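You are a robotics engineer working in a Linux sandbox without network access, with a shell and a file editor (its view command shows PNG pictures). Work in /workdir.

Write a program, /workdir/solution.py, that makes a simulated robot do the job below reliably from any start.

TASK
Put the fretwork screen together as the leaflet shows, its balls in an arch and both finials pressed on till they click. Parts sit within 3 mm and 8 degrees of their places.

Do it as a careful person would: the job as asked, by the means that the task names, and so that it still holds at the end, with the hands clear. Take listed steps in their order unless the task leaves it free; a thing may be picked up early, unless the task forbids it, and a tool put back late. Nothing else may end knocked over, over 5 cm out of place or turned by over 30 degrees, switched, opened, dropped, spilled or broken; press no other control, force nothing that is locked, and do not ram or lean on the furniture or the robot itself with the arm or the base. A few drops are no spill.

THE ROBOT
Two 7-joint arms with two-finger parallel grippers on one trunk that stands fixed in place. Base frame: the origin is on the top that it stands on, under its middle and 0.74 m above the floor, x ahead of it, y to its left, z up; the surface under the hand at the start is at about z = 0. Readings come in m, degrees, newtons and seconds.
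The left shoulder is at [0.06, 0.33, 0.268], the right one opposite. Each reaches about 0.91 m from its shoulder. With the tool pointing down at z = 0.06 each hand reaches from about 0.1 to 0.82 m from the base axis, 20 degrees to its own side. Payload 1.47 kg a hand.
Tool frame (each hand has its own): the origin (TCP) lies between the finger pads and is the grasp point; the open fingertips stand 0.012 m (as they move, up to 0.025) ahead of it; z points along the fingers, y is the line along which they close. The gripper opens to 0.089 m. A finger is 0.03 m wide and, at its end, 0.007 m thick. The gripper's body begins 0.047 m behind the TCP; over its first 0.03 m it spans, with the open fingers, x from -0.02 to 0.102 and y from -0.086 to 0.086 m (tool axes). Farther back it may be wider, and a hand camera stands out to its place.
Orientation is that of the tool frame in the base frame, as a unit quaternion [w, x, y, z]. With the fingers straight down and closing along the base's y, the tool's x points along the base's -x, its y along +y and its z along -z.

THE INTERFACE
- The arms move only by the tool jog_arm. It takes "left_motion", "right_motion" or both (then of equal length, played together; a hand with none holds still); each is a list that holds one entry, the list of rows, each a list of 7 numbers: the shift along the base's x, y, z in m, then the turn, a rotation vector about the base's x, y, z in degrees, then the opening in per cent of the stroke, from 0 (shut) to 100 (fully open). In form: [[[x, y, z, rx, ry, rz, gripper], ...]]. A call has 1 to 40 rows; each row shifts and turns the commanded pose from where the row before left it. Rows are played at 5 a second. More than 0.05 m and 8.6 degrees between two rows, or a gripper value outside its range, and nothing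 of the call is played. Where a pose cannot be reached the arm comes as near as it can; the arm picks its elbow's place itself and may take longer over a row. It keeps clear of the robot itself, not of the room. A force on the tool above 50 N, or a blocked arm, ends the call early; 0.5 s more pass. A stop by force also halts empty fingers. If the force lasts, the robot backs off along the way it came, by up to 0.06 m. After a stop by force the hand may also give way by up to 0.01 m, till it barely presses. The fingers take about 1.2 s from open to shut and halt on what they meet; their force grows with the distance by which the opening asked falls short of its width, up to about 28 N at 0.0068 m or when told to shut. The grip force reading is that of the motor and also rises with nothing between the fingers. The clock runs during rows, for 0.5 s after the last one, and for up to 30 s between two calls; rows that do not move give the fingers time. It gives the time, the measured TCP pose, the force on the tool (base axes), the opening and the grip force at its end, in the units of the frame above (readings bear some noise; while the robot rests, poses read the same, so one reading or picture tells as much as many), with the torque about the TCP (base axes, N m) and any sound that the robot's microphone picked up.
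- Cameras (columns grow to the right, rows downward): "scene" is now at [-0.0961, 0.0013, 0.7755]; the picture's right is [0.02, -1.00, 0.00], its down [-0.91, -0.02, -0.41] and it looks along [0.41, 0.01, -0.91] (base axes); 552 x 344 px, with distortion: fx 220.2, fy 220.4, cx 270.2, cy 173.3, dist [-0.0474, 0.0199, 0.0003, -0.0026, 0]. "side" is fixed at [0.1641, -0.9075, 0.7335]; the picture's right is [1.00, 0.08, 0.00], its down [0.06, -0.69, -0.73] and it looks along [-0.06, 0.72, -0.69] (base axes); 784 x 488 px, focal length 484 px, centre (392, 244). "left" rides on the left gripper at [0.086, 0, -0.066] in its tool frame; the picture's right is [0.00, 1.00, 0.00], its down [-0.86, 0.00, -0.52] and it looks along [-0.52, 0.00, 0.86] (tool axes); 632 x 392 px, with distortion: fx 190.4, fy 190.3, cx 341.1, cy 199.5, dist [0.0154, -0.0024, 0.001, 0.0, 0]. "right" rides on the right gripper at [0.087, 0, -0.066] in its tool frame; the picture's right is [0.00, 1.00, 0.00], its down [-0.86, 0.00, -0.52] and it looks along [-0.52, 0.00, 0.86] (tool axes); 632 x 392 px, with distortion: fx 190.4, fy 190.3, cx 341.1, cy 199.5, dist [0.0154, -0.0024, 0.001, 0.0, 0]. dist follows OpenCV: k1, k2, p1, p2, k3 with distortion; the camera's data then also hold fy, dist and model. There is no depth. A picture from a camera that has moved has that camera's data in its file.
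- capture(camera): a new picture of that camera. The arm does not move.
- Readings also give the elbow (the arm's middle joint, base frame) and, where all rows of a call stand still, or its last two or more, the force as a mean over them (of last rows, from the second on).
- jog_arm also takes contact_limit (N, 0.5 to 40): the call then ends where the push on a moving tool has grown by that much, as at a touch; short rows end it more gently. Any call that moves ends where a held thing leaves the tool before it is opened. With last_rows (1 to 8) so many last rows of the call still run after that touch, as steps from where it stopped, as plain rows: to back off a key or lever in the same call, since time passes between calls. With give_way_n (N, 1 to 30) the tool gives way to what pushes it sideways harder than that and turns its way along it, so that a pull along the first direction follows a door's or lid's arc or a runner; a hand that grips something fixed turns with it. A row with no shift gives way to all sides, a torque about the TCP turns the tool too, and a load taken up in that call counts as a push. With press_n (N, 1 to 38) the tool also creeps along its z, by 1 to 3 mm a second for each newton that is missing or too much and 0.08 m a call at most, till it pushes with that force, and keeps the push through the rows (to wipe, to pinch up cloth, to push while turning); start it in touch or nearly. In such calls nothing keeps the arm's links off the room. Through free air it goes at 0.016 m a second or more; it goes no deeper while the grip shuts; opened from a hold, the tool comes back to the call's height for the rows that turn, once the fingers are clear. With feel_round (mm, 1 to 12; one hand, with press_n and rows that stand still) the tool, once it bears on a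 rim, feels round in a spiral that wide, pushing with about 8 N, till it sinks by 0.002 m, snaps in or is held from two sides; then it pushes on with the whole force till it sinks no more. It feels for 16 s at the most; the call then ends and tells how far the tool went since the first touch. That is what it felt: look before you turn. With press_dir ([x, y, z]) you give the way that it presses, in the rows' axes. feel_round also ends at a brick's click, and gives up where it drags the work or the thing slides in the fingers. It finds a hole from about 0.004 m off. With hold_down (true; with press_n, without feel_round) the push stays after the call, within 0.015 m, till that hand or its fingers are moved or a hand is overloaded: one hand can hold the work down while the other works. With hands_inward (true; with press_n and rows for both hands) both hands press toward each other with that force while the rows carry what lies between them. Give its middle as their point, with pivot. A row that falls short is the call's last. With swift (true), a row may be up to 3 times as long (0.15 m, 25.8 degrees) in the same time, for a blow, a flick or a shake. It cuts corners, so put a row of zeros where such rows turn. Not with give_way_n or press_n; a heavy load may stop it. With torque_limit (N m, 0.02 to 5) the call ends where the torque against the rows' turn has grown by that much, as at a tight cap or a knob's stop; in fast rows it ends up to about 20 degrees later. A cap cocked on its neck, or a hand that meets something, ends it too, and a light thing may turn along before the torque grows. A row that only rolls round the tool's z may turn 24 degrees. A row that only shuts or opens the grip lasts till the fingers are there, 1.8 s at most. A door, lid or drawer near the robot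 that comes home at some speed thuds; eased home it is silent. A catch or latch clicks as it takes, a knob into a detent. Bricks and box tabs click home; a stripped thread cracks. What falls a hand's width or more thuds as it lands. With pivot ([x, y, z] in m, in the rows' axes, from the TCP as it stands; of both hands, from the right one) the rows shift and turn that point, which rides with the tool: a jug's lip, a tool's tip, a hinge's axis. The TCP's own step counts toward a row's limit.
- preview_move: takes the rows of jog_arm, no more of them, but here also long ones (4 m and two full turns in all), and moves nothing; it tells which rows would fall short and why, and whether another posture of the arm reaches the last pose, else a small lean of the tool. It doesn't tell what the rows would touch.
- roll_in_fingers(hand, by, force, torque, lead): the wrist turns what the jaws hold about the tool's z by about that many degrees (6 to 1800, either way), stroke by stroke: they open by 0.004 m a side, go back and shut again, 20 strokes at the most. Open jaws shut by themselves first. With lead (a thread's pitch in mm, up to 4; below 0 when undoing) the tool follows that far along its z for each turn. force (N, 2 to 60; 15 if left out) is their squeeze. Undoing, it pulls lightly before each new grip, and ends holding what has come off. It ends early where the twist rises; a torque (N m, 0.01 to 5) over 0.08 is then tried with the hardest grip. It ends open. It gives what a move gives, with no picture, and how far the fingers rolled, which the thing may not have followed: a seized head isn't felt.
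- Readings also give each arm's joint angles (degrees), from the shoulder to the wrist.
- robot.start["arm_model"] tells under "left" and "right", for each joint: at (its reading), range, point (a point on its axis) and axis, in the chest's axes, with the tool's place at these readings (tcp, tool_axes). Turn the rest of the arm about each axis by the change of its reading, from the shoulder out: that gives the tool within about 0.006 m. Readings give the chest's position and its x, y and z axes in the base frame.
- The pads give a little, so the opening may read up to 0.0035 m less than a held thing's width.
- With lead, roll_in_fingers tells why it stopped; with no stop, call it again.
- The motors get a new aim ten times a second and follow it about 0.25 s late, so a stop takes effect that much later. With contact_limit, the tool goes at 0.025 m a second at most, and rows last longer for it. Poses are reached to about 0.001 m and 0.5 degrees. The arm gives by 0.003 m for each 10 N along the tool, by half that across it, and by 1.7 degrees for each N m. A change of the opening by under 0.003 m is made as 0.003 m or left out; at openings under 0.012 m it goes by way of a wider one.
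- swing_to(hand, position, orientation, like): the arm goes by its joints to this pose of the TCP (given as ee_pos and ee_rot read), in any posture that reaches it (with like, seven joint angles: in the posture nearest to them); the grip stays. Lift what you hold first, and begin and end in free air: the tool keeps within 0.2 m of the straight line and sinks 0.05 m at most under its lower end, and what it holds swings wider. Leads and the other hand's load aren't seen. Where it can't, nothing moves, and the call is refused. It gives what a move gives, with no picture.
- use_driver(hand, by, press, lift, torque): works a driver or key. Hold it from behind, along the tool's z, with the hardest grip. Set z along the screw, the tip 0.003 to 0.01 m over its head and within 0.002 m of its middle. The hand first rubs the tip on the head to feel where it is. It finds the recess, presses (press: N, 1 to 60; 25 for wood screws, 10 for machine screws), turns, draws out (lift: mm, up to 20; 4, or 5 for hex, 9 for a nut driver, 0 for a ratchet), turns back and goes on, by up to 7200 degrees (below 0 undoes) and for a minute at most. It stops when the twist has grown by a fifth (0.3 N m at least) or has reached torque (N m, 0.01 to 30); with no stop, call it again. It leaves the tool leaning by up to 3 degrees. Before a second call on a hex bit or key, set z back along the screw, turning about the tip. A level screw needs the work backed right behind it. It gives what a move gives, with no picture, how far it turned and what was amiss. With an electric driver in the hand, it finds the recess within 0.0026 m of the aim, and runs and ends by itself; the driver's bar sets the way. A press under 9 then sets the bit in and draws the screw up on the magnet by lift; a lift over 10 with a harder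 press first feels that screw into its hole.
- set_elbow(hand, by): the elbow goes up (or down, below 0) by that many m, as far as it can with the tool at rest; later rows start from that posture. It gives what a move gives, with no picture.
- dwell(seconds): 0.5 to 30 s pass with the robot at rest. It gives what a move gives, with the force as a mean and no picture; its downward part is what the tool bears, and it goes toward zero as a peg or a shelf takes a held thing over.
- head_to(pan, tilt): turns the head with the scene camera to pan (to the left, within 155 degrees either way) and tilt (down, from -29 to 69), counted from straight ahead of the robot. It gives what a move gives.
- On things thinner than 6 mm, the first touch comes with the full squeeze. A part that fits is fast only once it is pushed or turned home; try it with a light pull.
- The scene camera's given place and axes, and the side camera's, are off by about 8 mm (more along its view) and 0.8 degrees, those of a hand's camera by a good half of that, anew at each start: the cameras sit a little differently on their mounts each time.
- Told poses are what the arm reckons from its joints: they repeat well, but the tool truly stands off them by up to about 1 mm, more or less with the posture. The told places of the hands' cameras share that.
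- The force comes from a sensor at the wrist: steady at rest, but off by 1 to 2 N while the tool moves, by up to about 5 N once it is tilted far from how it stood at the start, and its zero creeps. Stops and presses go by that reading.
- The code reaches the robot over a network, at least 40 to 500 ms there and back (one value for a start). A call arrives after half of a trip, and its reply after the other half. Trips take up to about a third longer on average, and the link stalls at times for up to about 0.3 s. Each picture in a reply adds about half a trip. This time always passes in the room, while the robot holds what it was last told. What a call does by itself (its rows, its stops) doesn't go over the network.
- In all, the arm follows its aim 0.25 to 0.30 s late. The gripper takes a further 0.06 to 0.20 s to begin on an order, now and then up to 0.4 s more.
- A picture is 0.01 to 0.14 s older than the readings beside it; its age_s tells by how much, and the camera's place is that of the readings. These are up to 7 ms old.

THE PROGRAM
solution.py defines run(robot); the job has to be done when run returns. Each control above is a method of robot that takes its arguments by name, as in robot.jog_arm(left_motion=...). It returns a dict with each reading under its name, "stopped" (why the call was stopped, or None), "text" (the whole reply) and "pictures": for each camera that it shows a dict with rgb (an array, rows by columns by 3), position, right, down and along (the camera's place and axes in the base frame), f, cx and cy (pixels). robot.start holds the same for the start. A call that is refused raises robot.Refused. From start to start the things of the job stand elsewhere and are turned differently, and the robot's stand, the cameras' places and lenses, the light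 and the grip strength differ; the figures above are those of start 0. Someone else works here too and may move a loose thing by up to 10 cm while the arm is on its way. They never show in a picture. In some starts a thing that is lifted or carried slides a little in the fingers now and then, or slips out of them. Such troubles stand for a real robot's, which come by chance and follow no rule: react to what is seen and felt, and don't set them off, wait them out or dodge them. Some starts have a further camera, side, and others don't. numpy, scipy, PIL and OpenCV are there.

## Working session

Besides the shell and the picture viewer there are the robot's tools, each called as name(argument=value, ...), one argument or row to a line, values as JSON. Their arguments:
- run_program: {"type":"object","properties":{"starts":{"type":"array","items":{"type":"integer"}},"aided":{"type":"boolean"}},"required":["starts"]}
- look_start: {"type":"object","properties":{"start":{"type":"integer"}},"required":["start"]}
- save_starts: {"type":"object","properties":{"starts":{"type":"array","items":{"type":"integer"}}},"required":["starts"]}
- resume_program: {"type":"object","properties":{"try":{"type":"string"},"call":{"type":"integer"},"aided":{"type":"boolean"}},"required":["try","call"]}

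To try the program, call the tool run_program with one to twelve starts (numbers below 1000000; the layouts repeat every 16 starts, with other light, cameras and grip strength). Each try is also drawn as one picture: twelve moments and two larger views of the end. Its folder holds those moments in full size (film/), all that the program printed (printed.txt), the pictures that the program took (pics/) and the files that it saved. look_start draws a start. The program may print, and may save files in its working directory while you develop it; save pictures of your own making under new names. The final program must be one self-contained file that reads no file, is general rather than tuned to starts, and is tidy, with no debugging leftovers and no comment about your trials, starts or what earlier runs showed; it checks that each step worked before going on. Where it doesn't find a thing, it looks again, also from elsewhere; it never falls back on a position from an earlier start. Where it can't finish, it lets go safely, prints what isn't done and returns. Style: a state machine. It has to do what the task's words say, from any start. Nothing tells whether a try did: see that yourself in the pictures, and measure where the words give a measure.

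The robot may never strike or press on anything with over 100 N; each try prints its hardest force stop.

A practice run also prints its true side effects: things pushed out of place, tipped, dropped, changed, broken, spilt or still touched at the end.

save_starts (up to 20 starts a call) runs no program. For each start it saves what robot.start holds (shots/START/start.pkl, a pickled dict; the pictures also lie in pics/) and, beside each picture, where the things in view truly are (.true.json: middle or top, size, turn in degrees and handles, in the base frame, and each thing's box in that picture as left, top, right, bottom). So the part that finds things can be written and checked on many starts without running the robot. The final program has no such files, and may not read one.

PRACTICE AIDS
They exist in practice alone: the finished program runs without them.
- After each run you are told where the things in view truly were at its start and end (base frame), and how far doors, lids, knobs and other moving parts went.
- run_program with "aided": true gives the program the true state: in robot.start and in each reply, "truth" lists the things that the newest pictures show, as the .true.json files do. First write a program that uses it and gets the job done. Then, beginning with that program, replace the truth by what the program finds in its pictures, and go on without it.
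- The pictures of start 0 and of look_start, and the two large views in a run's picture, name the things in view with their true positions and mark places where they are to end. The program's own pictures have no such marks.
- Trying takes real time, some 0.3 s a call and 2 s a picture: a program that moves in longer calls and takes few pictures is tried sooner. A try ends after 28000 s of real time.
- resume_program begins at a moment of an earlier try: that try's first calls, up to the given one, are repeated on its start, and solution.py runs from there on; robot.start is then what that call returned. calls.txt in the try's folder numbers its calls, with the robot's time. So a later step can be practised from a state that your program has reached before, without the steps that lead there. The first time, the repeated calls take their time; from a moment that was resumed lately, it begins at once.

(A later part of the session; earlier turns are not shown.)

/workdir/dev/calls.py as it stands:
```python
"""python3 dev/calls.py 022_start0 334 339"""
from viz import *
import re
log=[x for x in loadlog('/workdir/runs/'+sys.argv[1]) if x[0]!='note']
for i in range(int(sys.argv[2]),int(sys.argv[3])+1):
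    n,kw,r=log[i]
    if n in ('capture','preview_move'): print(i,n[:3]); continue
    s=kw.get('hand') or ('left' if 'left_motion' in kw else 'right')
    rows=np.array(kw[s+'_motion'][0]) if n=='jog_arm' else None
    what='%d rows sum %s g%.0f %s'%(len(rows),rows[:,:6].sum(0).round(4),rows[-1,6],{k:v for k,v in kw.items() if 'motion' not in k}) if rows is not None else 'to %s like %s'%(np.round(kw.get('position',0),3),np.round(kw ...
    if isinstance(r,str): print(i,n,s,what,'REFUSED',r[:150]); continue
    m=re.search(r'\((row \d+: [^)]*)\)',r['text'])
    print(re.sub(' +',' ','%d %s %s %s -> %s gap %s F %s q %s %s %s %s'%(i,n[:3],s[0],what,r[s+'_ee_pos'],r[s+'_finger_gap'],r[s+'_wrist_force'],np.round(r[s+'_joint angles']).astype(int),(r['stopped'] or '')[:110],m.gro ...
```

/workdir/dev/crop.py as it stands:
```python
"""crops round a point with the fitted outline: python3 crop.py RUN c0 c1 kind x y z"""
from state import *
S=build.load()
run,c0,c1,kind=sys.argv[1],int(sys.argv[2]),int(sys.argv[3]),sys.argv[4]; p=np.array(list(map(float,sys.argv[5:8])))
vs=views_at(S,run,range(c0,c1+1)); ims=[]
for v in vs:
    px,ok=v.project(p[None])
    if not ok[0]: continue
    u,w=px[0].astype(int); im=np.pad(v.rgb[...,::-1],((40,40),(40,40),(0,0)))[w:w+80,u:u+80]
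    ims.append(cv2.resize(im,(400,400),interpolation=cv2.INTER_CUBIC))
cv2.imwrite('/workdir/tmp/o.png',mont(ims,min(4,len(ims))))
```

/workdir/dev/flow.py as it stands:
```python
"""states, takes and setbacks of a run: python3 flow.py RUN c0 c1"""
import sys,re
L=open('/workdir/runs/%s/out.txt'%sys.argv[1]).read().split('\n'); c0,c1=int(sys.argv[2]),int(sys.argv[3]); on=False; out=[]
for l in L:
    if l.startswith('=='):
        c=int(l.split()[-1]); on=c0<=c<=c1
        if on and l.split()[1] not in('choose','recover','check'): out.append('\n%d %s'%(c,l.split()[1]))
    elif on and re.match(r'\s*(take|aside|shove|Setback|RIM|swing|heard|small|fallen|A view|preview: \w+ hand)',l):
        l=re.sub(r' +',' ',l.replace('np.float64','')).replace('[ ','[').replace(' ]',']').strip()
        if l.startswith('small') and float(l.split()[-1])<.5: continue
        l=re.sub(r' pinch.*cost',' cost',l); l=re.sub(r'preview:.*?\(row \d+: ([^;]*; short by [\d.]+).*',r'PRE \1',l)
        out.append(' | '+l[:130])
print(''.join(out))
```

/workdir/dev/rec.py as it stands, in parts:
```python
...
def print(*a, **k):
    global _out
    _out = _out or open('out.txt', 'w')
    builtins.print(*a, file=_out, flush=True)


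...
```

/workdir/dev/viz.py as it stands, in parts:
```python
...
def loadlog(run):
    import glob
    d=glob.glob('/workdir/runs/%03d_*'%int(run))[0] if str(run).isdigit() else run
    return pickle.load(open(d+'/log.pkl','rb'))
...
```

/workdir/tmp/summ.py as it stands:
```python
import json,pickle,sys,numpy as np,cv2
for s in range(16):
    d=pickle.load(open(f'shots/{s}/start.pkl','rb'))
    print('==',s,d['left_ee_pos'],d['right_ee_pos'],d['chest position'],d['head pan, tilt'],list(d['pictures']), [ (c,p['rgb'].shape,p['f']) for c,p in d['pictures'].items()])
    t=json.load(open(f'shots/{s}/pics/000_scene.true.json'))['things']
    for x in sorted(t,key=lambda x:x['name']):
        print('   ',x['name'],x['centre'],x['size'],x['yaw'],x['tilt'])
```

run_program(
  starts=[65,71,72,77,78,79,80,81,82,83],
  aided=true,
)

```text
start 65: the program ran to its end; ended at 1418 s after 825 calls; force stops 0; side effects: none; picture: runs/034_start65/film.png
truly, at the start (base frame, m): low spindle middle [0.284, 0.264, 0.086], turned -98.0 degrees; maple ball middle [0.123, -0.451, 0.016], turned -41.0 degrees; middle spindle middle [0.301, 0.383, 0.086], turned -98.0 degrees; maple ball middle [0.33, -0.292, 0.016], turned -33.0 degrees; high spindle middle [0.275, 0.204, 0.086], turned -98.0 degrees; maple ball middle [0.119, -0.554, 0.016], turned -144.0 degrees; middle spindle middle [0.292, 0.323, 0.086], turned -98.0 degrees; maple ball middle [0.192, -0.578, 0.016], turned 120.0 degrees; low spindle middle [0.362, 0.283, 0.086], turned -98.0 degrees; maple ball middle [0.208, -0.454, 0.028], turned -155.0 degrees; end post middle [0.373, 0.357, 0.095], turned -98.0 degrees; end post middle [0.352, 0.209, 0.095], turned -98.0 degrees; top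 rail middle [0.275, -0.041, 0.009], turned -94.0 degrees; acorn finial middle [0.145, -0.237, 0.012], turned -88.0 degrees; acorn finial middle [0.347, -0.486, 0.012], turned 169.0 degrees; peg board middle [0.23, -0.41, 0.011], turned -90.0 degrees
truly, at the end (base frame, m): low spindle middle [0.19, -0.151, 0.086], turned -131.0 degrees; maple ball middle [0.19, -0.101, 0.094], turned -32.0 degrees; middle spindle middle [0.19, -0.001, 0.086], turned -133.0 degrees; maple ball middle [0.19, -0.051, 0.12], turned -163.0 degrees; high spindle middle [0.19, -0.051, 0.086], turned -81.0 degrees; maple ball middle [0.191, 0.049, 0.068], turned -129.0 degrees; middle spindle middle [0.19, -0.101, 0.086], turned -140.0 degrees; maple ball middle [0.19, -0.151, 0.068], turned 135.0 degrees; low spindle middle [0.19, 0.049, 0.086], turned -141.0 degrees; maple ball middle [0.19, -0.001, 0.094], turned 143.0 degrees; end post middle [0.19, -0.206, 0.095], turned 89.0 degrees; end post middle [0.19, 0.104, 0.095], turned 90.0 degrees; top rail middle [0.19, -0.05, 0.16], turned -90.0 degrees; acorn finial middle [0.19, 0.104, 0.189], turned -117.0 degrees; acorn finial middle [0.19, -0.206, 0.189], turned 20.0 degrees

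start 71: the program ran to its end; ended at 1641 s after 916 calls; force stops 0; side effects: none; picture: runs/034_start71/film.png
truly, at the start (base frame, m): low spindle middle [0.175, 0.511, 0.086], turned -113.0 degrees; maple ball middle [0.353, 0.185, 0.016], turned 118.0 degrees; middle spindle middle [0.222, 0.621, 0.086], turned -113.0 degrees; maple ball middle [0.356, -0.207, 0.016], turned 162.0 degrees; high spindle middle [0.152, 0.455, 0.086], turned -113.0 degrees; maple ball middle [0.326, -0.263, 0.016], turned 13.0 degrees; middle spindle middle [0.199, 0.566, 0.086], turned -113.0 degrees; maple ball middle [0.256, -0.382, 0.016], turned 141.0 degrees; low spindle middle [0.256, 0.509, 0.086], turned -113.0 degrees; maple ball middle [0.272, -0.302, 0.028], turned -9.0 degrees; end post middle [0.285, 0.578, 0.095], turned -113.0 degrees; end post middle [0.226, 0.44, 0.095], turned -113.0 degrees; top rail middle [0.275, 0.147, 0.009], turned -83.0 degrees; acorn finial middle [0.117, 0.023, 0.012], turned -79.0 degrees; acorn finial middle [0.125, -0.112, 0.012], turned 76.0 degrees; leaflet middle [0.494, -0.1, 0.133], turned -87.0 degrees
truly, at the end (base frame, m): low spindle middle [0.19, 0.05, 0.086], turned 169.0 degrees; maple ball middle [0.19, 0.15, 0.12], turned 174.0 degrees; middle spindle middle [0.19, 0.2, 0.086], turned 98.0 degrees; maple ball middle [0.19, 0.199, 0.094], turned -106.0 degrees; high spindle middle [0.19, 0.15, 0.086], turned 97.0 degrees; maple ball middle [0.19, 0.1, 0.094], turned 102.0 degrees; middle spindle middle [0.19, 0.1, 0.086], turned 174.0 degrees; maple ball middle [0.19, 0.049, 0.068], turned -92.0 degrees; low spindle middle [0.19, 0.25, 0.086], turned 66.0 degrees; maple ball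 middle [0.19, 0.25, 0.068], turned -28.0 degrees; end post middle [0.19, 0.305, 0.095], turned -90.0 degrees; end post middle [0.191, -0.005, 0.095], turned -90.0 degrees; top rail middle [0.19, 0.149, 0.16], turned -90.0 degrees; acorn finial middle [0.19, 0.304, 0.189], turned -48.0 degrees; acorn finial middle [0.191, -0.005, 0.189], turned -174.0 degrees

start 72: the program ran to its end; ended at 1300 s after 762 calls; force stops 0; side effects: none; picture: runs/034_start72/film.png
truly, at the start (base frame, m): low spindle middle [0.231, 0.421, 0.086], turned -63.0 degrees; maple ball middle [0.095, 0.075, 0.016], turned -138.0 degrees; middle spindle middle [0.177, 0.528, 0.086], turned -63.0 degrees; maple ball middle [0.233, -0.196, 0.028], turned 166.0 degrees; high spindle middle [0.258, 0.367, 0.086], turned -63.0 degrees; maple ball middle [0.168, -0.361, 0.017], turned -106.0 degrees; middle spindle middle [0.204, 0.474, 0.086], turned -63.0 degrees; maple ball middle [0.116, -0.249, 0.016], turned -89.0 degrees; low spindle middle [0.284, 0.481, 0.086], turned -63.0 degrees; maple ball middle [0.227, -0.489, 0.016], turned 139.0 degrees; end post middle [0.251, 0.548, 0.095], turned -63.0 degrees; end post middle [0.318, 0.414, 0.095], turned -63.0 degrees; top rail middle [0.426, 0.147, 0.009], turned 40.0 degrees; acorn finial middle [0.315, -0.411, 0.024], turned 103.0 degrees; acorn finial middle [0.097, -0.128, 0.012], turned -53.0 degrees; leaflet middle [0.486, -0.24, 0.133], turned -96.0 degrees
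truly, at the end (base frame, m): low spindle middle [0.19, -0.05, 0.086], turned 147.0 degrees; maple ball middle [0.189, 0.0, 0.094], turned -43.0 degrees; middle spindle middle [0.19, 0.0, 0.086], turned 149.0 degrees; maple ball middle [0.189, 0.1, 0.094], turned -126.0 degrees; high spindle middle [0.19, 0.05, 0.086], turned -123.0 degrees; maple ball middle [0.19, 0.049, 0.12], turned 93.0 degrees; middle spindle middle [0.19, 0.1, 0.086], turned 156.0 degrees; maple ball middle [0.189, -0.05, 0.068], turned 22.0 degrees; low spindle middle [0.19, 0.15, 0.086], turned -94.0 degrees; maple ball middle [0.19, 0.15, 0.068], turned 24.0 degrees; end post middle [0.19, 0.205, 0.095], turned -90.0 degrees; end post middle [0.19, -0.105, 0.095], turned 180.0 degrees; top rail middle [0.19, 0.05, 0.16], turned 90.0 degrees; acorn finial middle [0.19, -0.105, 0.189], turned -71.0 degrees; acorn finial middle [0.19, 0.205, 0.189], turned 26.0 degrees

start 77: the program ran to its end; ended at 1682 s after 1008 calls; force stops 0; side effects: none; picture: runs/034_start77/film.png
truly, at the start (base frame, m): low spindle middle [0.276, 0.154, 0.086], turned -80.0 degrees; maple ball middle [0.126, -0.192, 0.016], turned 133.0 degrees; middle spindle middle [0.255, 0.272, 0.086], turned -80.0 degrees; maple ball middle [0.111, -0.619, 0.016], turned 24.0 degrees; high spindle middle [0.287, 0.095, 0.086], turned -80.0 degrees; maple ball middle [0.343, -0.555, 0.016], turned 158.0 degrees; middle spindle middle [0.266, 0.213, 0.086], turned -80.0 degrees; maple ball middle [0.188, -0.583, 0.028], turned 0.0 degrees; low spindle middle [0.345, 0.197, 0.086], turned -80.0 degrees; maple ball middle [0.246, -0.415, 0.028], turned 55.0 degrees; end post middle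 [0.331, 0.271, 0.095], turned -80.0 degrees; end post middle [0.358, 0.123, 0.095], turned -80.0 degrees; top rail middle [0.257, -0.159, 0.009], turned -90.0 degrees; acorn finial middle [0.349, -0.323, 0.012], turned -82.0 degrees; acorn finial middle [0.106, -0.474, 0.012], turned -144.0 degrees; drying block middle [0.308, 0.19, 0.013], turned -80.0 degrees
truly, at the end (base frame, m): low spindle middle [0.19, -0.051, 0.086], turned 165.0 degrees; maple ball middle [0.19, -0.151, 0.12], turned 7.0 degrees; middle spindle middle [0.19, -0.2, 0.086], turned -170.0 degrees; maple ball middle [0.191, -0.25, 0.068], turned 35.0 degrees; high spindle middle [0.19, -0.15, 0.086], turned 148.0 degrees; maple ball middle [0.19, -0.101, 0.094], turned -168.0 degrees; middle spindle middle [0.19, -0.1, 0.086], turned -135.0 degrees; maple ball middle [0.19, -0.051, 0.068], turned 69.0 degrees; low spindle middle [0.19, -0.25, 0.086], turned -142.0 degrees; maple ball middle [0.191, -0.201, 0.094], turned -57.0 degrees; end post middle [0.189, 0.005, 0.095], turned -90.0 degrees; end post middle [0.191, -0.305, 0.095], turned 0.0 degrees; top rail middle [0.19, -0.15, 0.16], turned -90.0 degrees; acorn finial middle [0.189, 0.005, 0.189], turned 11.0 degrees; acorn finial middle [0.191, -0.305, 0.189], turned -173.0 degrees

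start 78: the program ran to its end; ended at 767 s after 406 calls; force stops 0; side effects: none; picture: runs/034_start78/film.png
truly, at the start (base frame, m): low spindle middle [0.268, 0.306, 0.086], turned -58.0 degrees; maple ball middle [0.246, -0.263, 0.016], turned -23.0 degrees; middle spindle middle [0.205, 0.408, 0.086], turned -58.0 degrees; maple ball middle [0.24, -0.584, 0.016], turned 72.0 degrees; high spindle middle [0.299, 0.255, 0.086], turned -58.0 degrees; maple ball middle [0.331, -0.451, 0.016], turned 135.0 degrees; middle spindle middle [0.236, 0.357, 0.086], turned -58.0 degrees; maple ball middle [0.318, -0.354, 0.016], turned -136.0 degrees; low spindle middle [0.316, 0.371, 0.086], turned -58.0 degrees; maple ball middle [0.34, -0.546, 0.016], turned 25.0 degrees; end post middle [0.276, 0.434, 0.095], turned -58.0 degrees; end post middle [0.355, 0.307, 0.095], turned -58.0 degrees; top rail middle [0.305, 0.003, 0.009], turned -92.0 degrees; acorn finial middle [0.243, -0.528, 0.024], turned -54.0 degrees; acorn finial middle [0.173, -0.582, 0.012], turned -170.0 degrees; leaflet middle [0.484, -0.325, 0.133], turned -91.0 degrees
truly, at the end (base frame, m): low spindle middle [0.19, -0.151, 0.086], turned -56.0 degrees; maple ball middle [0.246, -0.263, 0.016], turned -23.0 degrees; middle spindle middle [0.19, -0.101, 0.086], turned -128.0 degrees; maple ball middle [0.24, -0.584, 0.016], turned 72.0 degrees; high spindle middle [0.19, -0.051, 0.086], turned -56.0 degrees; maple ball middle [0.331, -0.451, 0.016], turned 135.0 degrees; middle spindle middle [0.19, -0.001, 0.086], turned 101.0 degrees; maple ball middle [0.318, -0.354, 0.016], turned -136.0 degrees; low spindle middle [0.19, 0.049, 0.086], turned -56.0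 degrees; maple ball middle [0.34, -0.546, 0.016], turned 25.0 degrees; end post middle [0.198, 0.136, 0.038], turned 11.0 degrees; end post middle [0.19, -0.206, 0.095], turned -90.0 degrees; top rail middle [0.305, 0.003, 0.009], turned -92.0 degrees; acorn finial middle [0.243, -0.528, 0.024], turned -54.0 degrees; acorn finial middle [0.173, -0.582, 0.012], turned -170.0 degrees

start 79: the program ran to its end; ended at 1209 s after 801 calls; force stops 0; side effects: none; picture: runs/034_start79/film.png
truly, at the start (base frame, m): low spindle middle [0.315, 0.474, 0.086], turned -83.0 degrees; maple ball middle [0.351, 0.158, 0.016], turned 178.0 degrees; middle spindle middle [0.3, 0.593, 0.086], turned -83.0 degrees; maple ball middle [0.341, -0.211, 0.016], turned 100.0 degrees; high spindle middle [0.323, 0.415, 0.086], turned -83.0 degrees; maple ball middle [0.091, -0.061, 0.016], turned -180.0 degrees; middle spindle middle [0.307, 0.534, 0.086], turned -83.0 degrees; maple ball middle [0.096, -0.232, 0.016], turned 86.0 degrees; low spindle middle [0.386, 0.514, 0.086], turned -83.0 degrees; maple ball middle [0.263, -0.354, 0.016], turned 165.0 degrees; end post middle [0.376, 0.588, 0.095], turned -83.0 degrees; end post middle [0.395, 0.439, 0.095], turned -83.0 degrees; top rail middle [0.279, 0.143, 0.009], turned -85.0 degrees; acorn finial middle [0.22, -0.281, 0.024], turned 76.0 degrees; acorn finial middle [0.093, -0.168, 0.012], turned 82.0 degrees; drying block middle [0.348, 0.509, 0.013], turned -83.0 degrees
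truly, at the end (base frame, m): low spindle middle [0.19, 0.05, 0.086], turned -139.0 degrees; maple ball middle [0.191, 0.149, 0.12], turned -132.0 degrees; middle spindle middle [0.191, 0.199, 0.086], turned 155.0 degrees; maple ball middle [0.19, 0.099, 0.094], turned 82.0 degrees; high spindle middle [0.19, 0.15, 0.086], turned -143.0 degrees; maple ball middle [0.19, 0.199, 0.094], turned 121.0 degrees; middle spindle middle [0.19, 0.1, 0.086], turned 149.0 degrees; maple ball middle [0.191, 0.05, 0.068], turned 97.0 degrees; low spindle middle [0.19, 0.249, 0.086], turned 11.0 degrees; maple ball middle [0.19, 0.249, 0.068], turned 142.0 degrees; end post middle [0.191, 0.304, 0.095], turned 0.0 degrees; end post middle [0.19, -0.005, 0.095], turned -180.0 degrees; top rail middle [0.19, 0.15, 0.16], turned -90.0 degrees; acorn finial middle [0.191, 0.304, 0.189], turned -38.0 degrees; acorn finial middle [0.19, -0.005, 0.189], turned -50.0 degrees

start 80: the program ran to its end; ended at 1309 s after 757 calls; force stops 0; side effects: none; picture: runs/034_start80/film.png
truly, at the start (base frame, m): low spindle middle [0.205, 0.377, 0.086], turned -82.0 degrees; maple ball middle [0.11, -0.024, 0.016], turned -161.0 degrees; middle spindle middle [0.189, 0.496, 0.086], turned -82.0 degrees; maple ball middle [0.128, -0.219, 0.016], turned -135.0 degrees; high spindle middle [0.213, 0.317, 0.086], turned -82.0 degrees; maple ball middle [0.219, -0.42, 0.028], turned -123.0 degrees; middle spindle middle [0.197, 0.436, 0.086], turned -82.0 degrees; maple ball middle [0.36, -0.559, 0.017], turned -100.0 degrees; low spindle middle [0.276, 0.416, 0.086], turned -82.0 degrees; maple ball middle [0.132, -0.528, 0.016], turned 92.0 degrees; end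 post middle [0.266, 0.491, 0.095], turned -82.0 degrees; end post middle [0.285, 0.342, 0.095], turned -82.0 degrees; top rail middle [0.327, -0.015, 0.009], turned 85.0 degrees; acorn finial middle [0.242, -0.533, 0.012], turned 28.0 degrees; acorn finial middle [0.323, -0.312, 0.012], turned 139.0 degrees; leaflet middle [0.484, -0.329, 0.133], turned -89.0 degrees
truly, at the end (base frame, m): low spindle middle [0.19, -0.101, 0.086], turned -42.0 degrees; maple ball middle [0.191, 0.049, 0.094], turned 5.0 degrees; middle spindle middle [0.191, 0.049, 0.086], turned 128.0 degrees; maple ball middle [0.191, -0.05, 0.094], turned -159.0 degrees; high spindle middle [0.19, -0.001, 0.086], turned -51.0 degrees; maple ball middle [0.191, 0.1, 0.068], turned -75.0 degrees; middle spindle middle [0.191, -0.05, 0.086], turned -168.0 degrees; maple ball middle [0.19, -0.001, 0.12], turned -62.0 degrees; low spindle middle [0.191, 0.099, 0.086], turned -134.0 degrees; maple ball middle [0.191, -0.1, 0.068], turned -123.0 degrees; end post middle [0.191, 0.154, 0.095], turned 180.0 degrees; end post middle [0.191, -0.155, 0.095], turned -180.0 degrees; top rail middle [0.191, 0.0, 0.16], turned 90.0 degrees; acorn finial middle [0.191, 0.154, 0.189], turned -22.0 degrees; acorn finial middle [0.191, -0.155, 0.189], turned -101.0 degrees

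start 81: the program ran to its end; ended at 1336 s after 782 calls; force stops 0; side effects: none; picture: runs/034_start81/film.png
truly, at the start (base frame, m): low spindle middle [0.284, 0.264, 0.086], turned -98.0 degrees; maple ball middle [0.123, -0.451, 0.016], turned -41.0 degrees; middle spindle middle [0.301, 0.383, 0.086], turned -98.0 degrees; maple ball middle [0.33, -0.292, 0.016], turned -33.0 degrees; high spindle middle [0.275, 0.204, 0.086], turned -98.0 degrees; maple ball middle [0.119, -0.554, 0.016], turned -144.0 degrees; middle spindle middle [0.292, 0.323, 0.086], turned -98.0 degrees; maple ball middle [0.192, -0.578, 0.016], turned 120.0 degrees; low spindle middle [0.362, 0.283, 0.086], turned -98.0 degrees; maple ball middle [0.208, -0.454, 0.028], turned -155.0 degrees; end post middle [0.373, 0.357, 0.095], turned -98.0 degrees; end post middle [0.352, 0.209, 0.095], turned -98.0 degrees; top rail middle [0.275, -0.041, 0.009], turned -94.0 degrees; acorn finial middle [0.145, -0.237, 0.012], turned -88.0 degrees; acorn finial middle [0.347, -0.486, 0.012], turned 169.0 degrees; leaflet middle [0.48, -0.408, 0.133], turned -89.0 degrees
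truly, at the end (base frame, m): low spindle middle [0.19, -0.151, 0.086], turned -109.0 degrees; maple ball middle [0.19, -0.101, 0.094], turned -37.0 degrees; middle spindle middle [0.191, 0.0, 0.086], turned 158.0 degrees; maple ball middle [0.19, -0.05, 0.12], turned -36.0 degrees; high spindle middle [0.19, -0.051, 0.086], turned -97.0 degrees; maple ball middle [0.191, 0.05, 0.068], turned -133.0 degrees; middle spindle middle [0.191, -0.101, 0.086], turned -171.0 degrees; maple ball middle [0.19, -0.15, 0.068], turned 8.0 degrees; low spindle middle [0.191, 0.05, 0.086], turned -144.0 degrees; maple ball middle [0.19, 0.0, 0.094], turned 147.0 degrees; end post middle [0.19, 0.104, 0.095], turned 0.0 degrees; end post middle [0.19, -0.205, 0.095], turned 0.0 degrees; top rail middle [0.191, -0.051, 0.16], turned -90.0 degrees; acorn finial middle [0.19, 0.104, 0.189], turned 73.0 degrees; acorn finial middle [0.19, -0.205, 0.189], turned 109.0 degrees

start 82: the program ran to its end; ended at 1294 s after 785 calls; force stops 0; side effects: none; picture: runs/034_start82/film.png
truly, at the start (base frame, m): low spindle middle [0.176, 0.177, 0.086], turned -89.0 degrees; maple ball middle [0.163, -0.69, 0.016], turned -172.0 degrees; middle spindle middle [0.174, 0.297, 0.086], turned -89.0 degrees; maple ball middle [0.278, -0.544, 0.028], turned -159.0 degrees; high spindle middle [0.176, 0.117, 0.086], turned -89.0 degrees; maple ball middle [0.324, -0.636, 0.016], turned -2.0 degrees; middle spindle middle [0.175, 0.237, 0.086], turned -89.0 degrees; maple ball middle [0.329, -0.431, 0.016], turned -46.0 degrees; low spindle middle [0.25, 0.208, 0.086], turned -89.0 degrees; maple ball middle [0.119, -0.481, 0.016], turned -176.0 degrees;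 end post middle [0.25, 0.283, 0.095], turned -89.0 degrees; end post middle [0.251, 0.133, 0.095], turned -89.0 degrees; top rail middle [0.296, -0.132, 0.009], turned -89.0 degrees; acorn finial middle [0.232, -0.415, 0.024], turned 37.0 degrees; acorn finial middle [0.116, -0.574, 0.012], turned 104.0 degrees; leaflet middle [0.477, -0.375, 0.133], turned -90.0 degrees
truly, at the end (base frame, m): low spindle middle [0.191, -0.25, 0.086], turned 15.0 degrees; maple ball middle [0.191, -0.251, 0.068], turned -58.0 degrees; middle spindle middle [0.191, -0.201, 0.086], turned -30.0 degrees; maple ball middle [0.19, -0.201, 0.094], turned 172.0 degrees; high spindle middle [0.19, -0.15, 0.086], turned -117.0 degrees; maple ball middle [0.19, -0.051, 0.068], turned 105.0 degrees; middle spindle middle [0.19, -0.101, 0.086], turned 168.0 degrees; maple ball middle [0.19, -0.15, 0.12], turned 131.0 degrees; low spindle middle [0.19, -0.05, 0.086], turned -154.0 degrees; maple ball middle [0.19, -0.1, 0.094], turned -104.0 degrees; end post middle [0.19, 0.004, 0.095], turned -90.0 degrees; end post middle [0.191, -0.305, 0.095], turned -90.0 degrees; top rail middle [0.191, -0.151, 0.16], turned -90.0 degrees; acorn finial middle [0.19, 0.004, 0.189], turned -64.0 degrees; acorn finial middle [0.191, -0.305, 0.189], turned -50.0 degrees

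start 83: the program ran to its end; ended at 873 s after 503 calls; force stops 0; side effects: none; picture: runs/034_start83/film.png
truly, at the start (base frame, m): low spindle middle [0.185, 0.254, 0.086], turned -83.0 degrees; maple ball middle [0.122, -0.249, 0.016], turned -165.0 degrees; middle spindle middle [0.171, 0.374, 0.086], turned -83.0 degrees; maple ball middle [0.246, -0.493, 0.028], turned 59.0 degrees; high spindle middle [0.192, 0.195, 0.086], turned -83.0 degrees; maple ball middle [0.256, -0.324, 0.028], turned -31.0 degrees; middle spindle middle [0.178, 0.314, 0.086], turned -83.0 degrees; maple ball middle [0.328, -0.436, 0.016], turned 79.0 degrees; low spindle middle [0.256, 0.293, 0.086], turned -83.0 degrees; maple ball middle [0.242, -0.577, 0.016], turned -156.0 degrees; end post middle [0.247, 0.367, 0.095], turned -83.0 degrees; end post middle [0.264, 0.218, 0.095], turned -83.0 degrees; top rail middle [0.26, -0.039, 0.009], turned -95.0 degrees; acorn finial middle [0.114, -0.416, 0.012], turned 86.0 degrees; acorn finial middle [0.13, -0.522, 0.012], turned 110.0 degrees; leaflet middle [0.473, -0.35, 0.133], turned -87.0 degrees
truly, at the end (base frame, m): low spindle middle [0.191, -0.15, 0.086], turned 6.0 degrees; maple ball middle [0.37, -0.06, 0.016], turned -17.0 degrees; middle spindle middle [0.171, 0.374, 0.086], turned -83.0 degrees; maple ball middle [0.246, -0.493, 0.028], turned 59.0 degrees; high spindle middle [0.19, -0.05, 0.086], turned -55.0 degrees; maple ball middle [0.256, -0.324, 0.028], turned -31.0 degrees; middle spindle middle [0.178, 0.314, 0.086], turned -83.0 degrees; maple ball middle [0.328, -0.436, 0.016], turned 79.0 degrees; low spindle middle [0.064, 0.016, 0.008], turned 50.0 degrees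; maple ball middle [0.242, -0.577, 0.016], turned -156.0 degrees; end post middle [0.247, 0.367, 0.095], turned -83.0 degrees; end post middle [0.265, 0.219, 0.095], turned -84.0 degrees; top rail middle [0.47, 0.12, 0.009], turned 90.0 degrees; acorn finial middle [0.086, -0.431, 0.012], turned 155.0 degrees; acorn finial middle [0.13, -0.522, 0.012], turned 110.0 degrees
```

```bash
cd /workdir/dev; python3 summ.py '034_*' 45 2>&1 | cut -c1-900; grep -h -A12 "LETGO rolled" ../runs/034_*/out.txt | grep -E "fallen|top rail 0" | cut -c1-60 | head -20
```

```text
034_start80 ['The screen is together.'] end 1309.3 | put91 sea103 put127 sea138 [189 low spindle has left fingers] sea194 thud388 [388 ball has left fingers] sea393 [408 something is in way of ball] sea416 put443 sea454 [493 left hand cannot get there] sea494 thud614 [614 finial has left fingers] sea619 sea641 sea661 slid685 slid727 
034_start65 ['The screen is together.'] end 1417.5 | put92 slid92 sea103 put131 sea142 [170 high spindle has left fingers] [177 high spindle is not in its seat] sea194 [341 left hand did not get through: stopped in row 1] sea345 sea368 [420 post has left fingers] sea425 thud474 [474 ball has left fingers] sea479 [639 finial did not come up] sea652 ref665x3 put680 sea691 [739 finial is no longer where it was] sea746 [769 finial has left fingers] sea775 
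034_start81 ['The screen is together.'] end 1336.3 | put91 [91 top rail has left fingers] sea104 put132 [132 finial has left fingers] sea138 [188 low spindle has left fingers] sea193 RIM217x3 [368 post has left fingers] sea373 slid397 RIM397x2 thud454 [454 ball has left fingers] sea459 [575 right hand did not get through: stopped in row ] sea579 [615 top rail did not come up] sea629 put719 sea730 slid753 
034_start82 ['The screen is together.'] end 1294.3 | sea78 sea90 sea101 [128 high spindle has left fingers] sea133 sea148 thud215 [215 low spindle has left fingers] sea220 thud300 [300 middle spindle has left fingers] sea305 ref331x2 [331 right hand cannot get there] ref339x2 [339 right hand cannot get there] ref343x2 [343 right hand cannot get there] put347 sea358 RIM388x3 [436 no clear way for right arm to its rest] [439 no clear way for right arm to its rest] [533 ball has left fingers] sea538 sea551 slid755 
034_start83 ['Not done: middle spindle set in, middle spindle set in, low '] end 873.2 | [80 top rail did not come up] sea93 put115 sea128 put150 sea162 sea187 [260 low spindle has left fingers] sea265 [301 low spindle is not in its seat] sea319 [331 there is no room to grip low spindle] sea332 [344 there is no room to grip low spindle] sea345 [357 there is no room to grip low spindle] sea358 [370 there is no room to grip low spindle] sea371 [383 there is no room to grip low spindle] sea384 [396 there is no room to grip low spindle] sea397 [409 there is no room to grip low spindle] sea410 [422 there is no room to grip low spindle] sea423 [435 there is no room to grip low spindle] sea436 [448 there is no room to grip low spindle] sea449 [461 there is no room to grip low spindle] sea462 [474 there is no room to grip low spindle] sea475 [487 there is no room to grip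 low spindle] sea488 [500
034_start71 ['The screen is together.'] end 1640.5 | put89 [89 top rail has left fingers] sea96 put120 slid120 sea136 [160 high spindle has left fingers] sea167 [215 low spindle has left fingers] sea220 [291 middle spindle has left fingers] sea296 [392 post has left fingers] sea397 [445 ball has left fingers] sea450 [544 right arm was stopped: stopped (right hand): th] sea547 sea567 thud644 [644 left hand did not get through: stopped in row 9] sea648 sea666 slid712x2 RIM712 slid712x2 thud712 [744 finial is not in its seat] sea760 put788 slid788 sea799 sea820 ref884 
034_start72 ['The screen is together.'] end 1299.8 | put89 sea100 put126 [126 finial has left fingers] sea132 put155 sea168 [241 middle spindle has left fingers] sea246 [363 post has left fingers] sea368 ref426x2 thud454 [454 ball has left fingers] sea459 sea472 put510 sea521 ref620x2 [639 top rail is no longer where it was] sea646 
034_start77 ['The screen is together.'] end 1681.9 | put92 sea103 put132 sea143 [168 high spindle has left fingers] sea174 [228 low spindle has left fingers] sea233 sea249 [308 middle spindle has left fingers] sea313 [389 left arm was stopped: stopped (left hand): ] sea392 thud461 [461 left hand did not get through: stopped in row 1] sea465 thud539 [539 ball has left fingers] sea544 sea557 put597 sea608 thud634 [634 left arm was stopped: stopped (left hand): ] sea639 sea654 sea666 put706 sea717 [775 ball is no longer where it was] sea782 put923 [923 right hand did not get through: stopped in row ] sea927 put950 [950 right hand did not get through: stopped in row ] sea955 
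034_start78 ['Not done: post set in, ball set in, ball set in, ball set in'] end 766.3 | [137 middle spindle has left fingers] sea142 thud264 [264 post has left fingers] [271 post is not in its seat] sea290 [302 post is no longer where it was] sea309 put333 sea344 put367 [367 left hand cannot get there] put369 [369 left hand cannot get there] put371 [371 left hand cannot get there] put373 [373 left hand cannot get there] put375 [375 left hand cannot get there] put377 [377 left hand cannot get there] put379 [379 left hand did not get through: it fell short] put389 [389 left hand cannot get there] put391 [391 left hand cannot get there] put393 [393 left hand cannot get there] put395 [395 left hand cannot get there] put397 [397 left hand cannot get there] 
034_start79 ['The screen is together.'] end 1209.1 | sea78 sea90 sea105 sea117 put141 [141 top rail has left fingers] sea148 put171 [171 left hand did not get through: stopped in row 1] sea176 [245 middle spindle has left fingers] sea250 [370 post has left fingers] sea375 [388 something is in way of post] sea396 [409 something is in way of post] sea417 [429 something is in way of post] sea437 [450 something is in way of post] sea458 [471 something is in way of post] sea479 [492 something is in way of post] sea500 [512 something is in way of post] sea520 slid544 [571 ball has left fingers] [702 right hand cannot get there] sea703 
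   top rail 0.41 q0.38 [0.294 0.353]
   top rail 0.89 q0.82 [0.261 0.144]
   top rail 0.43 q0.45 [0.274 0.349]
   top rail 0.46 q0.00 [ 0.202 -0.056]
```

```bash
cd /workdir/dev; python3 flow.py 034_start78 215 410 | cut -c1-220 | head -24; grep LETGO ../runs/034_start78/out.txt; echo; python3 flow.py 034_start83 190 510 | cut -c1-200 | head -30; grep LETGO ../runs/034_start83/out.txt
```

```text
217 place
229 fetch | take post left lean 15 cost 120 opening 0.050 z [-0.22 -0.14 -0.97] yaw 32 q [19. -20. -20. 139. 1. 73. 32.]
240 place
253 fetch | take post left lean 0 cost 63 opening 0.050 z [0. 0. -1.] yaw 122 q [-2. -51. -21. 159. -17. 72. 112.]
264 place | heard thud | Setback: the post has left the fingers | Setback: the post is not in its seat
290 search | fallen post [0.1848 0.1118 0.0761] 170.9 0.59 | fallen post [0.1853 0.1149 0.0945] 165.3 0.22 | fallen post [0.1802 0.1029 0.0675] 164.1 0.15 | fallen post [0.2408 0.3299 0.045] 102.4 0.09
302 fetch | take post left lean 150 cost 213 opening 0.050 z [-0.41 -0.06 -0.91] yaw 171 q [75. -34. -33. 150. 3. 73. -140.] | Setback: the post is no longer where it was
309 search | fallen post [0.1895 0.1045 0.0822] 179.9 0.63 | fallen post [0.1909 0.1043 0.0824] 177.9 0.46 | fallen post [0.1532 0.0739 0.1081] 88.5 0.08
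322 fetch | take post left lean 120 cost 227 opening 0.050 z [-0.87 0. -0.5] yaw -0 q [31. 14. -2. 120. 25. 101. 20.]
333 put_aside | aside post [0.19 0.105 0.17] -> [0.19 0.105 0.17]
344 search | fallen post [0.1902 0.104 0.0822] 179.8 0.6 | fallen post [0.1901 0.1039 0.0825] 179.8 0.59 | fallen post [0.1959 0.1052 0.0696] 168.8 0.23
357 fetch | take post left lean 150 cost 213 opening 0.050 z [0.01 0.5 -0.87] yaw 89 q [22. -13. 47. 131. -3. 85. 156.]
367 put_aside | aside post [0.191 0.102 0.169] -> [0.191 0.102 0.169] | Setback: the left hand cannot get there
369 put_aside | aside post [0.191 0.102 0.169] -> [0.191 0.102 0.169] | Setback: the left hand cannot get there
371 put_aside | aside post [0.191 0.102 0.169] -> [0.191 0.102 0.169] | Setback: the left hand cannot get there
373 put_aside | aside post [0.191 0.102 0.169] -> [0.191 0.102 0.169] | Setback: the left hand cannot get there
375 put_aside | aside post [0.191 0.102 0.169] -> [0.191 0.102 0.169] | Setback: the left hand cannot get there
377 put_aside | aside post [0.191 0.102 0.169] -> [0.191 0.102 0.169] | Setback: the left hand cannot get there
379 put_aside | aside post [0.191 0.102 0.169] -> [0.191 0.102 0.169] | Setback: the left hand did not get through: it fell short
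389 put_aside | aside post [0.191 0.102 0.169] -> [0.191 0.102 0.169] | Setback: the left hand cannot get there
391 put_aside | aside post [0.191 0.102 0.169] -> [0.191 0.102 0.169] | Setback: the left hand cannot get there
393 put_aside | aside post [0.191 0.102 0.169] -> [0.191 0.102 0.169] | Setback: the left hand cannot get there
395 put_aside | aside post [0.191 0.102 0.169] -> [0.191 0.102 0.169] | Setback: the left hand cannot get there
   LETGO middle spindle [ 0.25  -0.064  0.071]
   LETGO post [0.19  0.103 0.177]


201 fetch | take high spindle left lean 0 cost 48 opening 0.034 z [0. 0. -1.] yaw -45 q [27. -66. 15. 165. 14. 80. -14.]
212 place
225 fetch | take low spindle left lean 15 cost 87 opening 0.034 z [-0.19 0.18 -0.96] yaw -45 q [21. -53. 12. 160. 5. 87. -19.]
236 place
249 fetch | take low spindle left lean 0 cost 51 opening 0.034 z [-0. -0. -1.] yaw 30 q [-1. -61. 10. 164. 9. 77. 31.]
260 place | Setback: the low spindle has left the fingers
265 search
278 fetch | take low spindle left lean 0 cost 51 opening 0.034 z [-0. -0. -1.] yaw -45 q [21. -62. -3. 165. -2. 78. -25.]
289 place | Setback: the low spindle is not in its seat
319 search | fallen low spindle [0.0642 0.0162 0.008] 92.6 0.71
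331 free | Setback: there is no room to grip the low spindle
332 search | fallen low spindle [0.0641 0.0161 0.0078] 92.2 0.69
344 free | Setback: there is no room to grip the low spindle
345 search | fallen low spindle [0.064 0.0165 0.0078] 92.3 0.7
357 free | Setback: there is no room to grip the low spindle
358 search | fallen low spindle [0.0637 0.0162 0.0079] 92.2 0.69
370 free | Setback: there is no room to grip the low spindle
371 search | fallen low spindle [0.0637 0.0164 0.0078] 92.3 0.69
383 free | Setback: there is no room to grip the low spindle
384 search | fallen low spindle [0.0637 0.0163 0.0078] 92.3 0.68
396 free | Setback: there is no room to grip the low spindle
397 search | fallen low spindle [0.0638 0.0162 0.0079] 92.1 0.69
409 free | Setback: there is no room to grip the low spindle
410 search | fallen low spindle [0.064 0.0163 0.0078] 92.1 0.69
422 free | Setback: there is no room to grip the low spindle
423 search | fallen low spindle [0.0638 0.0163 0.0077] 92.2 0.7
435 free | Setback: there is no room to grip the low spindle
436 search | fallen low spindle [0.0639 0.016 0.0078] 92.2 0.69
448 free | Setback: there is no room to grip the low spindle
   LETGO low spindle [0.24  0.269 0.048]
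```

```bash
cd /workdir; awk '/call 260$/{p=1} /call 319$/{p=0} p' runs/034_start83/out.txt | cut -c1-200 | head -60; cd dev; python3 calls.py 034_start83 289 303 | cut -c1-170
```

```text
== place ('low spindle', 0.1) clock 431.7 cpu 81 call 260
   LETGO low spindle [0.24  0.269 0.048]
Setback: the low spindle has left the fingers
== recover ('low spindle', 0.1) clock 434.9 cpu 81 call 263
== choose ('low spindle', 0.1) clock 437.4 cpu 81 call 265
== search ('low spindle', 0.1) clock 437.4 cpu 81 call 265
   review post [0.264 0.219 0.096] q0.76
   review middle spindle [0.177 0.314 0.085] q0.85
   review post [0.247 0.367 0.095] q0.79
   review block [0.216 0.288 0.013] q0.60
   upright low spindle [0.2407 0.2685] [np.float64(0.51), np.float64(0.54), np.float64(0.42), np.float64(0.27)] 87
== choose ('low spindle', 0.1) clock 455.1 cpu 82 call 278
== fetch ('low spindle', 0.1) clock 455.1 cpu 83 call 278
   take low spindle left lean 0 pinch (0.012, 0.128) at [0.    0.    0.008] cost 51 opening 0.034 z [-0. -0. -1.] yaw -45 q [ 21. -62.  -3. 165.  -2.  78. -25.]
   sight low spindle q0.65 n141 moved [-2.3  3.   0.1] turned [ 0.2 -0.2 -0.1]
   sight low spindle q0.64 n245 moved [ 0.1 -0.1  0.1] turned [ 0.1  0.1 -0.4]
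== place ('low spindle', 0.1) clock 473.4 cpu 83 call 289
   set low spindle cost 0 drop -0.000 tool z [ 0. -0. -1.] x [ 0.97 -0.26  0.  ] q [ 24. -40.  35. 146.  23.  70.  28.]
   hold low spindle q0.54  q0.54 n112 gap 0.0116 moved [-0.3 -0.3 -0.2] turned [-0. -1.  0.]
   rail q0.87 n155 moved [ 0.6 -0.3  0.1] turned [-0.02 -0.    0.14]
   stopped: stopped in row 14 (left hand): the force on the tool changed by as much as was asked; the commanded pose now lies on the row's line, as far along as the tool got [0.1903 0.0497 0.1434] [0.
   touch: short 0.0031 force [0.1 0.6 0.3]
   lowered: short 0.0013 lateral [ 0.9 -0.5] force [-0.6  2.   6.5]
   hold low spindle q0.32  q0.32 n111 gap 0.0116 moved [ 0.3 -0.   0.2] turned [-0.1  0.9 -0. ]
   miss [ 1.3 -0.5  1.3]
== check ('low spindle', 0.1) clock 491.3 cpu 85 call 301
   check low spindle q0.04 n142 off [-0.9  1.1  0.6]
   check low spindle q0.06 n139 off [-1.4 -0.1  2. ]
   check low spindle q0.07 n136 off [-1.8 -1.   1.7]
   check low spindle q0.02 n139 off [0.5 0.6 0.3]
   check low spindle q0.07 n133 off [-1.2 -0.6  2.2]
Setback: the low spindle is not in its seat
== recover ('low spindle', 0.1) clock 509.3 cpu 85 call 318
289 jog l 9 rows sum [0. 0. 0.035 0. 0. 0. ] g0 {'contact_limit': 14.0} -> [0.2391, 0.2717, 0.1787] gap 0.0116 F [0.1, 0.3, -0.7] q [21 -63 -2 170 -2 74 -25] 
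290 pre
291 jog l 11 rows sum [-0.0497 -0.2215 0.0439 -0.2049 -0.0035 30.4278] g0 {} -> [0.1893, 0.0505, 0.2229] gap 0.0116 F [-0.2, 0.5, -0.6] q [24 -40 35 146 23 70 28] 
292 pre
293 jog l 1 rows sum [0. 0. 0. 0. 0. 0.] g0 {} -> [0.1893, 0.0505, 0.2228] gap 0.0116 F [0.1, 0.2, -0.6] q [24 -40 35 146 23 70 28] 
294 cap
295 jog l 9 rows sum [0.0005 -0.0009 -0.0555 -0.0684 -1.0186 0.1794] g0 {} -> [0.1901, 0.05, 0.1677] gap 0.0116 F [-0.1, 0.2, -0.5] q [24 -37 40 153 26 58 29] 
296 jog l 14 rows sum [0. 0. -0.0274 0. 0. 0. ] g0 {'contact_limit': 5.0} -> [0.1903, 0.0497, 0.1434] gap 0.0116 F [0.1, 0.6, 0.3] q [24 -34 42 156 27 53 29] stopped in r
297 jog l 2 rows sum [0. 0. -0.0031 0. 0. 0. ] g0 {'contact_limit': 9.0} -> [0.1907, 0.0491, 0.1436] gap 0.0116 F [-0.6, 2.0, 6.5] q [24 -34 42 155 26 53 29] 
298 jog l 1 rows sum [0. 0. 0. 0. 0. 0.] g0 {} -> [0.1903, 0.0494, 0.1436] gap 0.0116 F [0.2, 1.3, 5.8] q [24 -34 42 156 27 53 29] 
299 cap
300 jog l 2 rows sum [0. 0. 0. 0. 0. 0.] g29 {} -> [0.1903, 0.0496, 0.1435] gap 0.0255 F [0.0, 0.3, -0.5] q [24 -34 42 155 27 53 29] 
301 jog l 9 rows sum [-0.0013 0.0003 0.06 0. 0. 0. ] g29 {} -> [0.1887, 0.0501, 0.2009] gap 0.0255 F [0.0, 0.3, -0.6] q [25 -40 37 150 24 65 29] 
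302 cap
303 jog l 2 rows sum [0. 0. 0. 0. 0. 0.] g100 {} -> [0.1887, 0.0501, 0.2006] gap 0.0887 F [0.2, 0.1, -0.6] q [25 -40 37 150 24 65 29] 
```

```bash
cd /workdir; awk '/call 375$/{p=1} /call 437$/{p=0} p' runs/034_start79/out.txt | grep -v review | cut -c1-260 | head -34; python3 dev/flow.py 034_start79 437 545 | cut -c1-200
```

```text
== choose ('post', 0.155) clock 573.3 cpu 104 call 375
== search ('post', 0.155) clock 573.3 cpu 104 call 375
   upright post [0.3447 0.5409] [np.float64(0.17), np.float64(0.18), np.float64(0.21), np.float64(0.53)] 23
== choose ('post', 0.155) clock 587.4 cpu 105 call 388
== fetch ('post', 0.155) clock 587.4 cpu 105 call 388
   take post left lean 15 pinch (0.028, 0.13) at [0.    0.    0.007] cost 127 opening 0.050 z [-0.24 -0.1  -0.97] yaw 23 q [ -4.  -6. -29. 125.  -6.  75.  -7.]
   sight post q0.59 n114 moved [-0.   0.1 -0.1] turned [ 0.1  0.  -0.7]
   stopped: stopped in row 14 (left hand): the force on the tool changed by as much as was asked; the commanded pose now lies on the row's line, as far along as the tool got [0.3482 0.5426 0.1545] [-0.1 -0.1  1.2]
Setback: something is in the way of the post
== recover ('post', 0.155) clock 597.9 cpu 106 call 395
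== choose ('post', 0.155) clock 600.1 cpu 106 call 396
== search ('post', 0.155) clock 600.1 cpu 106 call 396
   upright post [0.3445 0.541 ] [np.float64(0.17), np.float64(0.19), np.float64(0.21), np.float64(0.52)] 23
== choose ('post', 0.155) clock 616.7 cpu 106 call 409
== fetch ('post', 0.155) clock 616.7 cpu 107 call 409
   take post left lean 15 pinch (0.028, 0.13) at [0.    0.    0.007] cost 127 opening 0.050 z [ 0.1  -0.24 -0.97] yaw 113 q [-17. -18. -28. 138.   6.  63.  66.]
   sight post q0.52 n114 moved [-0.5  0.3  0. ] turned [-0.   0.1 -2. ]
   stopped: stopped in row 14 (left hand): the force on the tool changed by as much as was asked; the commanded pose now lies on the row's line, as far along as the tool got [0.3417 0.5459 0.1537] [-0.1 -0.1  0.7]
Setback: something is in the way of the post
== recover ('post', 0.155) clock 624.9 cpu 107 call 416
== choose ('post', 0.155) clock 627.1 cpu 107 call 417
== search ('post', 0.155) clock 627.1 cpu 107 call 417
   upright post [0.3448 0.5414] [np.float64(0.17), np.float64(0.16), np.float64(0.21), np.float64(0.52)] 23
== choose ('post', 0.155) clock 643.1 cpu 108 call 429
== fetch ('post', 0.155) clock 643.1 cpu 108 call 429
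   take post left lean 15 pinch (0.028, 0.13) at [0.    0.    0.007] cost 127 opening 0.050 z [ 0.24  0.1  -0.96] yaw -157 q [-48. -37.   9. 158.  14.  45. 154.]
   sight post q0.55 n114 moved [-0.2 -1.3 -0. ] turned [-0.1 -0.1 -5.8]
   stopped: stopped in row 17 (left hand): the force on the tool changed by as much as was asked; the commanded pose now lies on the row's line, as far along as the tool got [0.3403 0.5389 0.1543] [0.  0.1 1. ]
Setback: something is in the way of the post
== recover ('post', 0.155) clock 654.1 cpu 108 call 436

437 search
450 fetch | take post left lean 15 cost 127 opening 0.050 z [-0.1 0.24 -0.97] yaw -67 q [-21. -23. -4. 145. -19. 59. -82.] | Setback: something is in the way of the post
458 search
471 fetch | take post left lean 15 cost 246 opening 0.050 z [-0.24 -0.1 -0.97] yaw 23 q [-29. -6. -5. 126. -4. 74. -10.] | Setback: something is in the way of the post
479 search
492 fetch | take post left lean 15 cost 247 opening 0.050 z [0.1 -0.24 -0.97] yaw 113 q [-35. -16. -12. 137. 12. 65. 60.] | Setback: something is in the way of the post
500 search
512 fetch | take post left lean 15 cost 247 opening 0.050 z [0.24 0.1 -0.97] yaw -157 q [-60. -38. 20. 157. 23. 47. 147.] | Setback: something is in the way of the post
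520 search
533 fetch | take post left lean 60 cost 230 opening 0.050 z [-0.34 0.8 -0.5] yaw -67 q [-46. 2. 50. 139. -52. 84. -34.]
544 place
```

```bash
cd /workdir; awk '/call 264$/{p=1} /call 333$/{p=0} p' runs/034_start78/out.txt | grep -v review | cut -c1-200 | head -44; cd dev; python3 - <<'E'
from state import *
log=[x for x in loadlog('/workdir/runs/034_start78')[1:] if x[0]!='note']
for c in (272,276,296,306,316,340,352):
    for i in range(c,c+6):
        r=log[i-1][2]
        if log[i-1][0]=='capture':
            print(i,[(t.get('middle'),t.get('size'),t.get('turn')) for t in r['truth'] if 'post' in str(t.get('name'))][:2] or r['truth'][:1]); break
E
python3 crop.py 034_start78 271 302 post 0.19 0.104 0.1; sed -i 's/np.pad(v.rgb\[...,::-1\],((40,40),(40,40),(0,0)))\[w:w+80,u:u+80\]/np.pad(v.rgb[...,::-1],((R,R),(R,R),(0,0)))[w:w+2*R,u:u+2*R]/; s/^vs=views_at/R=int(sys.argv[8]) if len(sys.argv)>8 else 40\nvs=views_at/; s/(400,400)/(300,300)/' crop.py; python3 crop.py 034_start78 271 302 post 0.19 0.104 0.1 90
```

```text
== place ('post', 0.155) clock 478.1 cpu 70 call 264
   LETGO post [0.19  0.103 0.177]
   heard thud
Setback: the post has left the fingers
== recover ('post', 0.155) clock 490.7 cpu 71 call 268
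== check ('post', 0.155) clock 497.1 cpu 71 call 271
   check post q0.18 n116 off [ 1.9  1.9 -0.5]
   check post q0.08 n115 off [ 0.6  2.6 -0.8]
   check post q0.28 n114 off [ 1.3  1.4 -0.9]
   check post q0.08 n115 off [1.4 1.2 2.3]
   check post q0.09 n113 off [-0.5 -0.8  0.9]
Setback: the post is not in its seat
== recover ('post', 0.155) clock 519.3 cpu 72 call 289
== choose ('post', 0.155) clock 522.7 cpu 72 call 290
== search ('post', 0.155) clock 522.7 cpu 72 call 290
   fallen post [0.1848 0.1118 0.0761] 170.9 0.59
   fallen post [0.1853 0.1149 0.0945] 165.3 0.22
   fallen post [0.1802 0.1029 0.0675] 164.1 0.15
   fallen post [0.2408 0.3299 0.045 ] 102.4 0.09
== choose ('post', 0.155) clock 542.2 cpu 76 call 302
== fetch None clock 542.2 cpu 78 call 302
   take post left lean 150 pinch (0.028, 0.04) at [0.    0.    0.014] cost 213 opening 0.050 z [-0.41 -0.06 -0.91] yaw 171 q [  75.  -34.  -33.  150.    3.   73. -140.]
   sight post q0.18 n44 moved [-0.6  0.7 -0. ] turned [-0.7 -0.8  1.6]
Setback: the post is no longer where it was
== recover None clock 557.4 cpu 78 call 308
== choose None clock 559.3 cpu 78 call 309
== search None clock 559.3 cpu 78 call 309
   fallen post [0.1895 0.1045 0.0822] 179.9 0.63
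   fallen post [0.1909 0.1043 0.0824] 177.9 0.46
   fallen post [0.1532 0.0739 0.1081] 88.5 0.08
== choose None clock 576.8 cpu 82 call 322
== fetch None clock 576.8 cpu 84 call 322
   take post left lean 120 pinch (0.028, 0.04) at [0.    0.    0.014] cost 227 opening 0.050 z [-0.87  0.   -0.5 ] yaw -0 q [ 31.  14.  -2. 120.  25. 101.  20.]
   sight post q0.78 n90 moved [-0.3 -0.   0.1] turned [-0.4  0.3 -0.8]
   sight post q0.75 n180 moved [0.1 0.1 0. ] turned [ 0.1  0.1 -0.3]
272 [(None, [0.028, 0.028, 0.176], None), (None, [0.028, 0.028, 0.176], None)]
277 [(None, [0.028, 0.028, 0.176], None), (None, [0.028, 0.028, 0.176], None)]
298 [(None, [0.028, 0.028, 0.176], None), (None, [0.028, 0.028, 0.176], None)]
308 [(None, [0.028, 0.028, 0.176], None), (None, [0.028, 0.028, 0.176], None)]
318 [(None, [0.028, 0.028, 0.176], None), (None, [0.028, 0.028, 0.176], None)]
342 [(None, [0.028, 0.028, 0.176], None), (None, [0.028, 0.028, 0.176], None)]
353 [(None, [0.028, 0.028, 0.176], None), (None, [0.028, 0.028, 0.176], None)]
```

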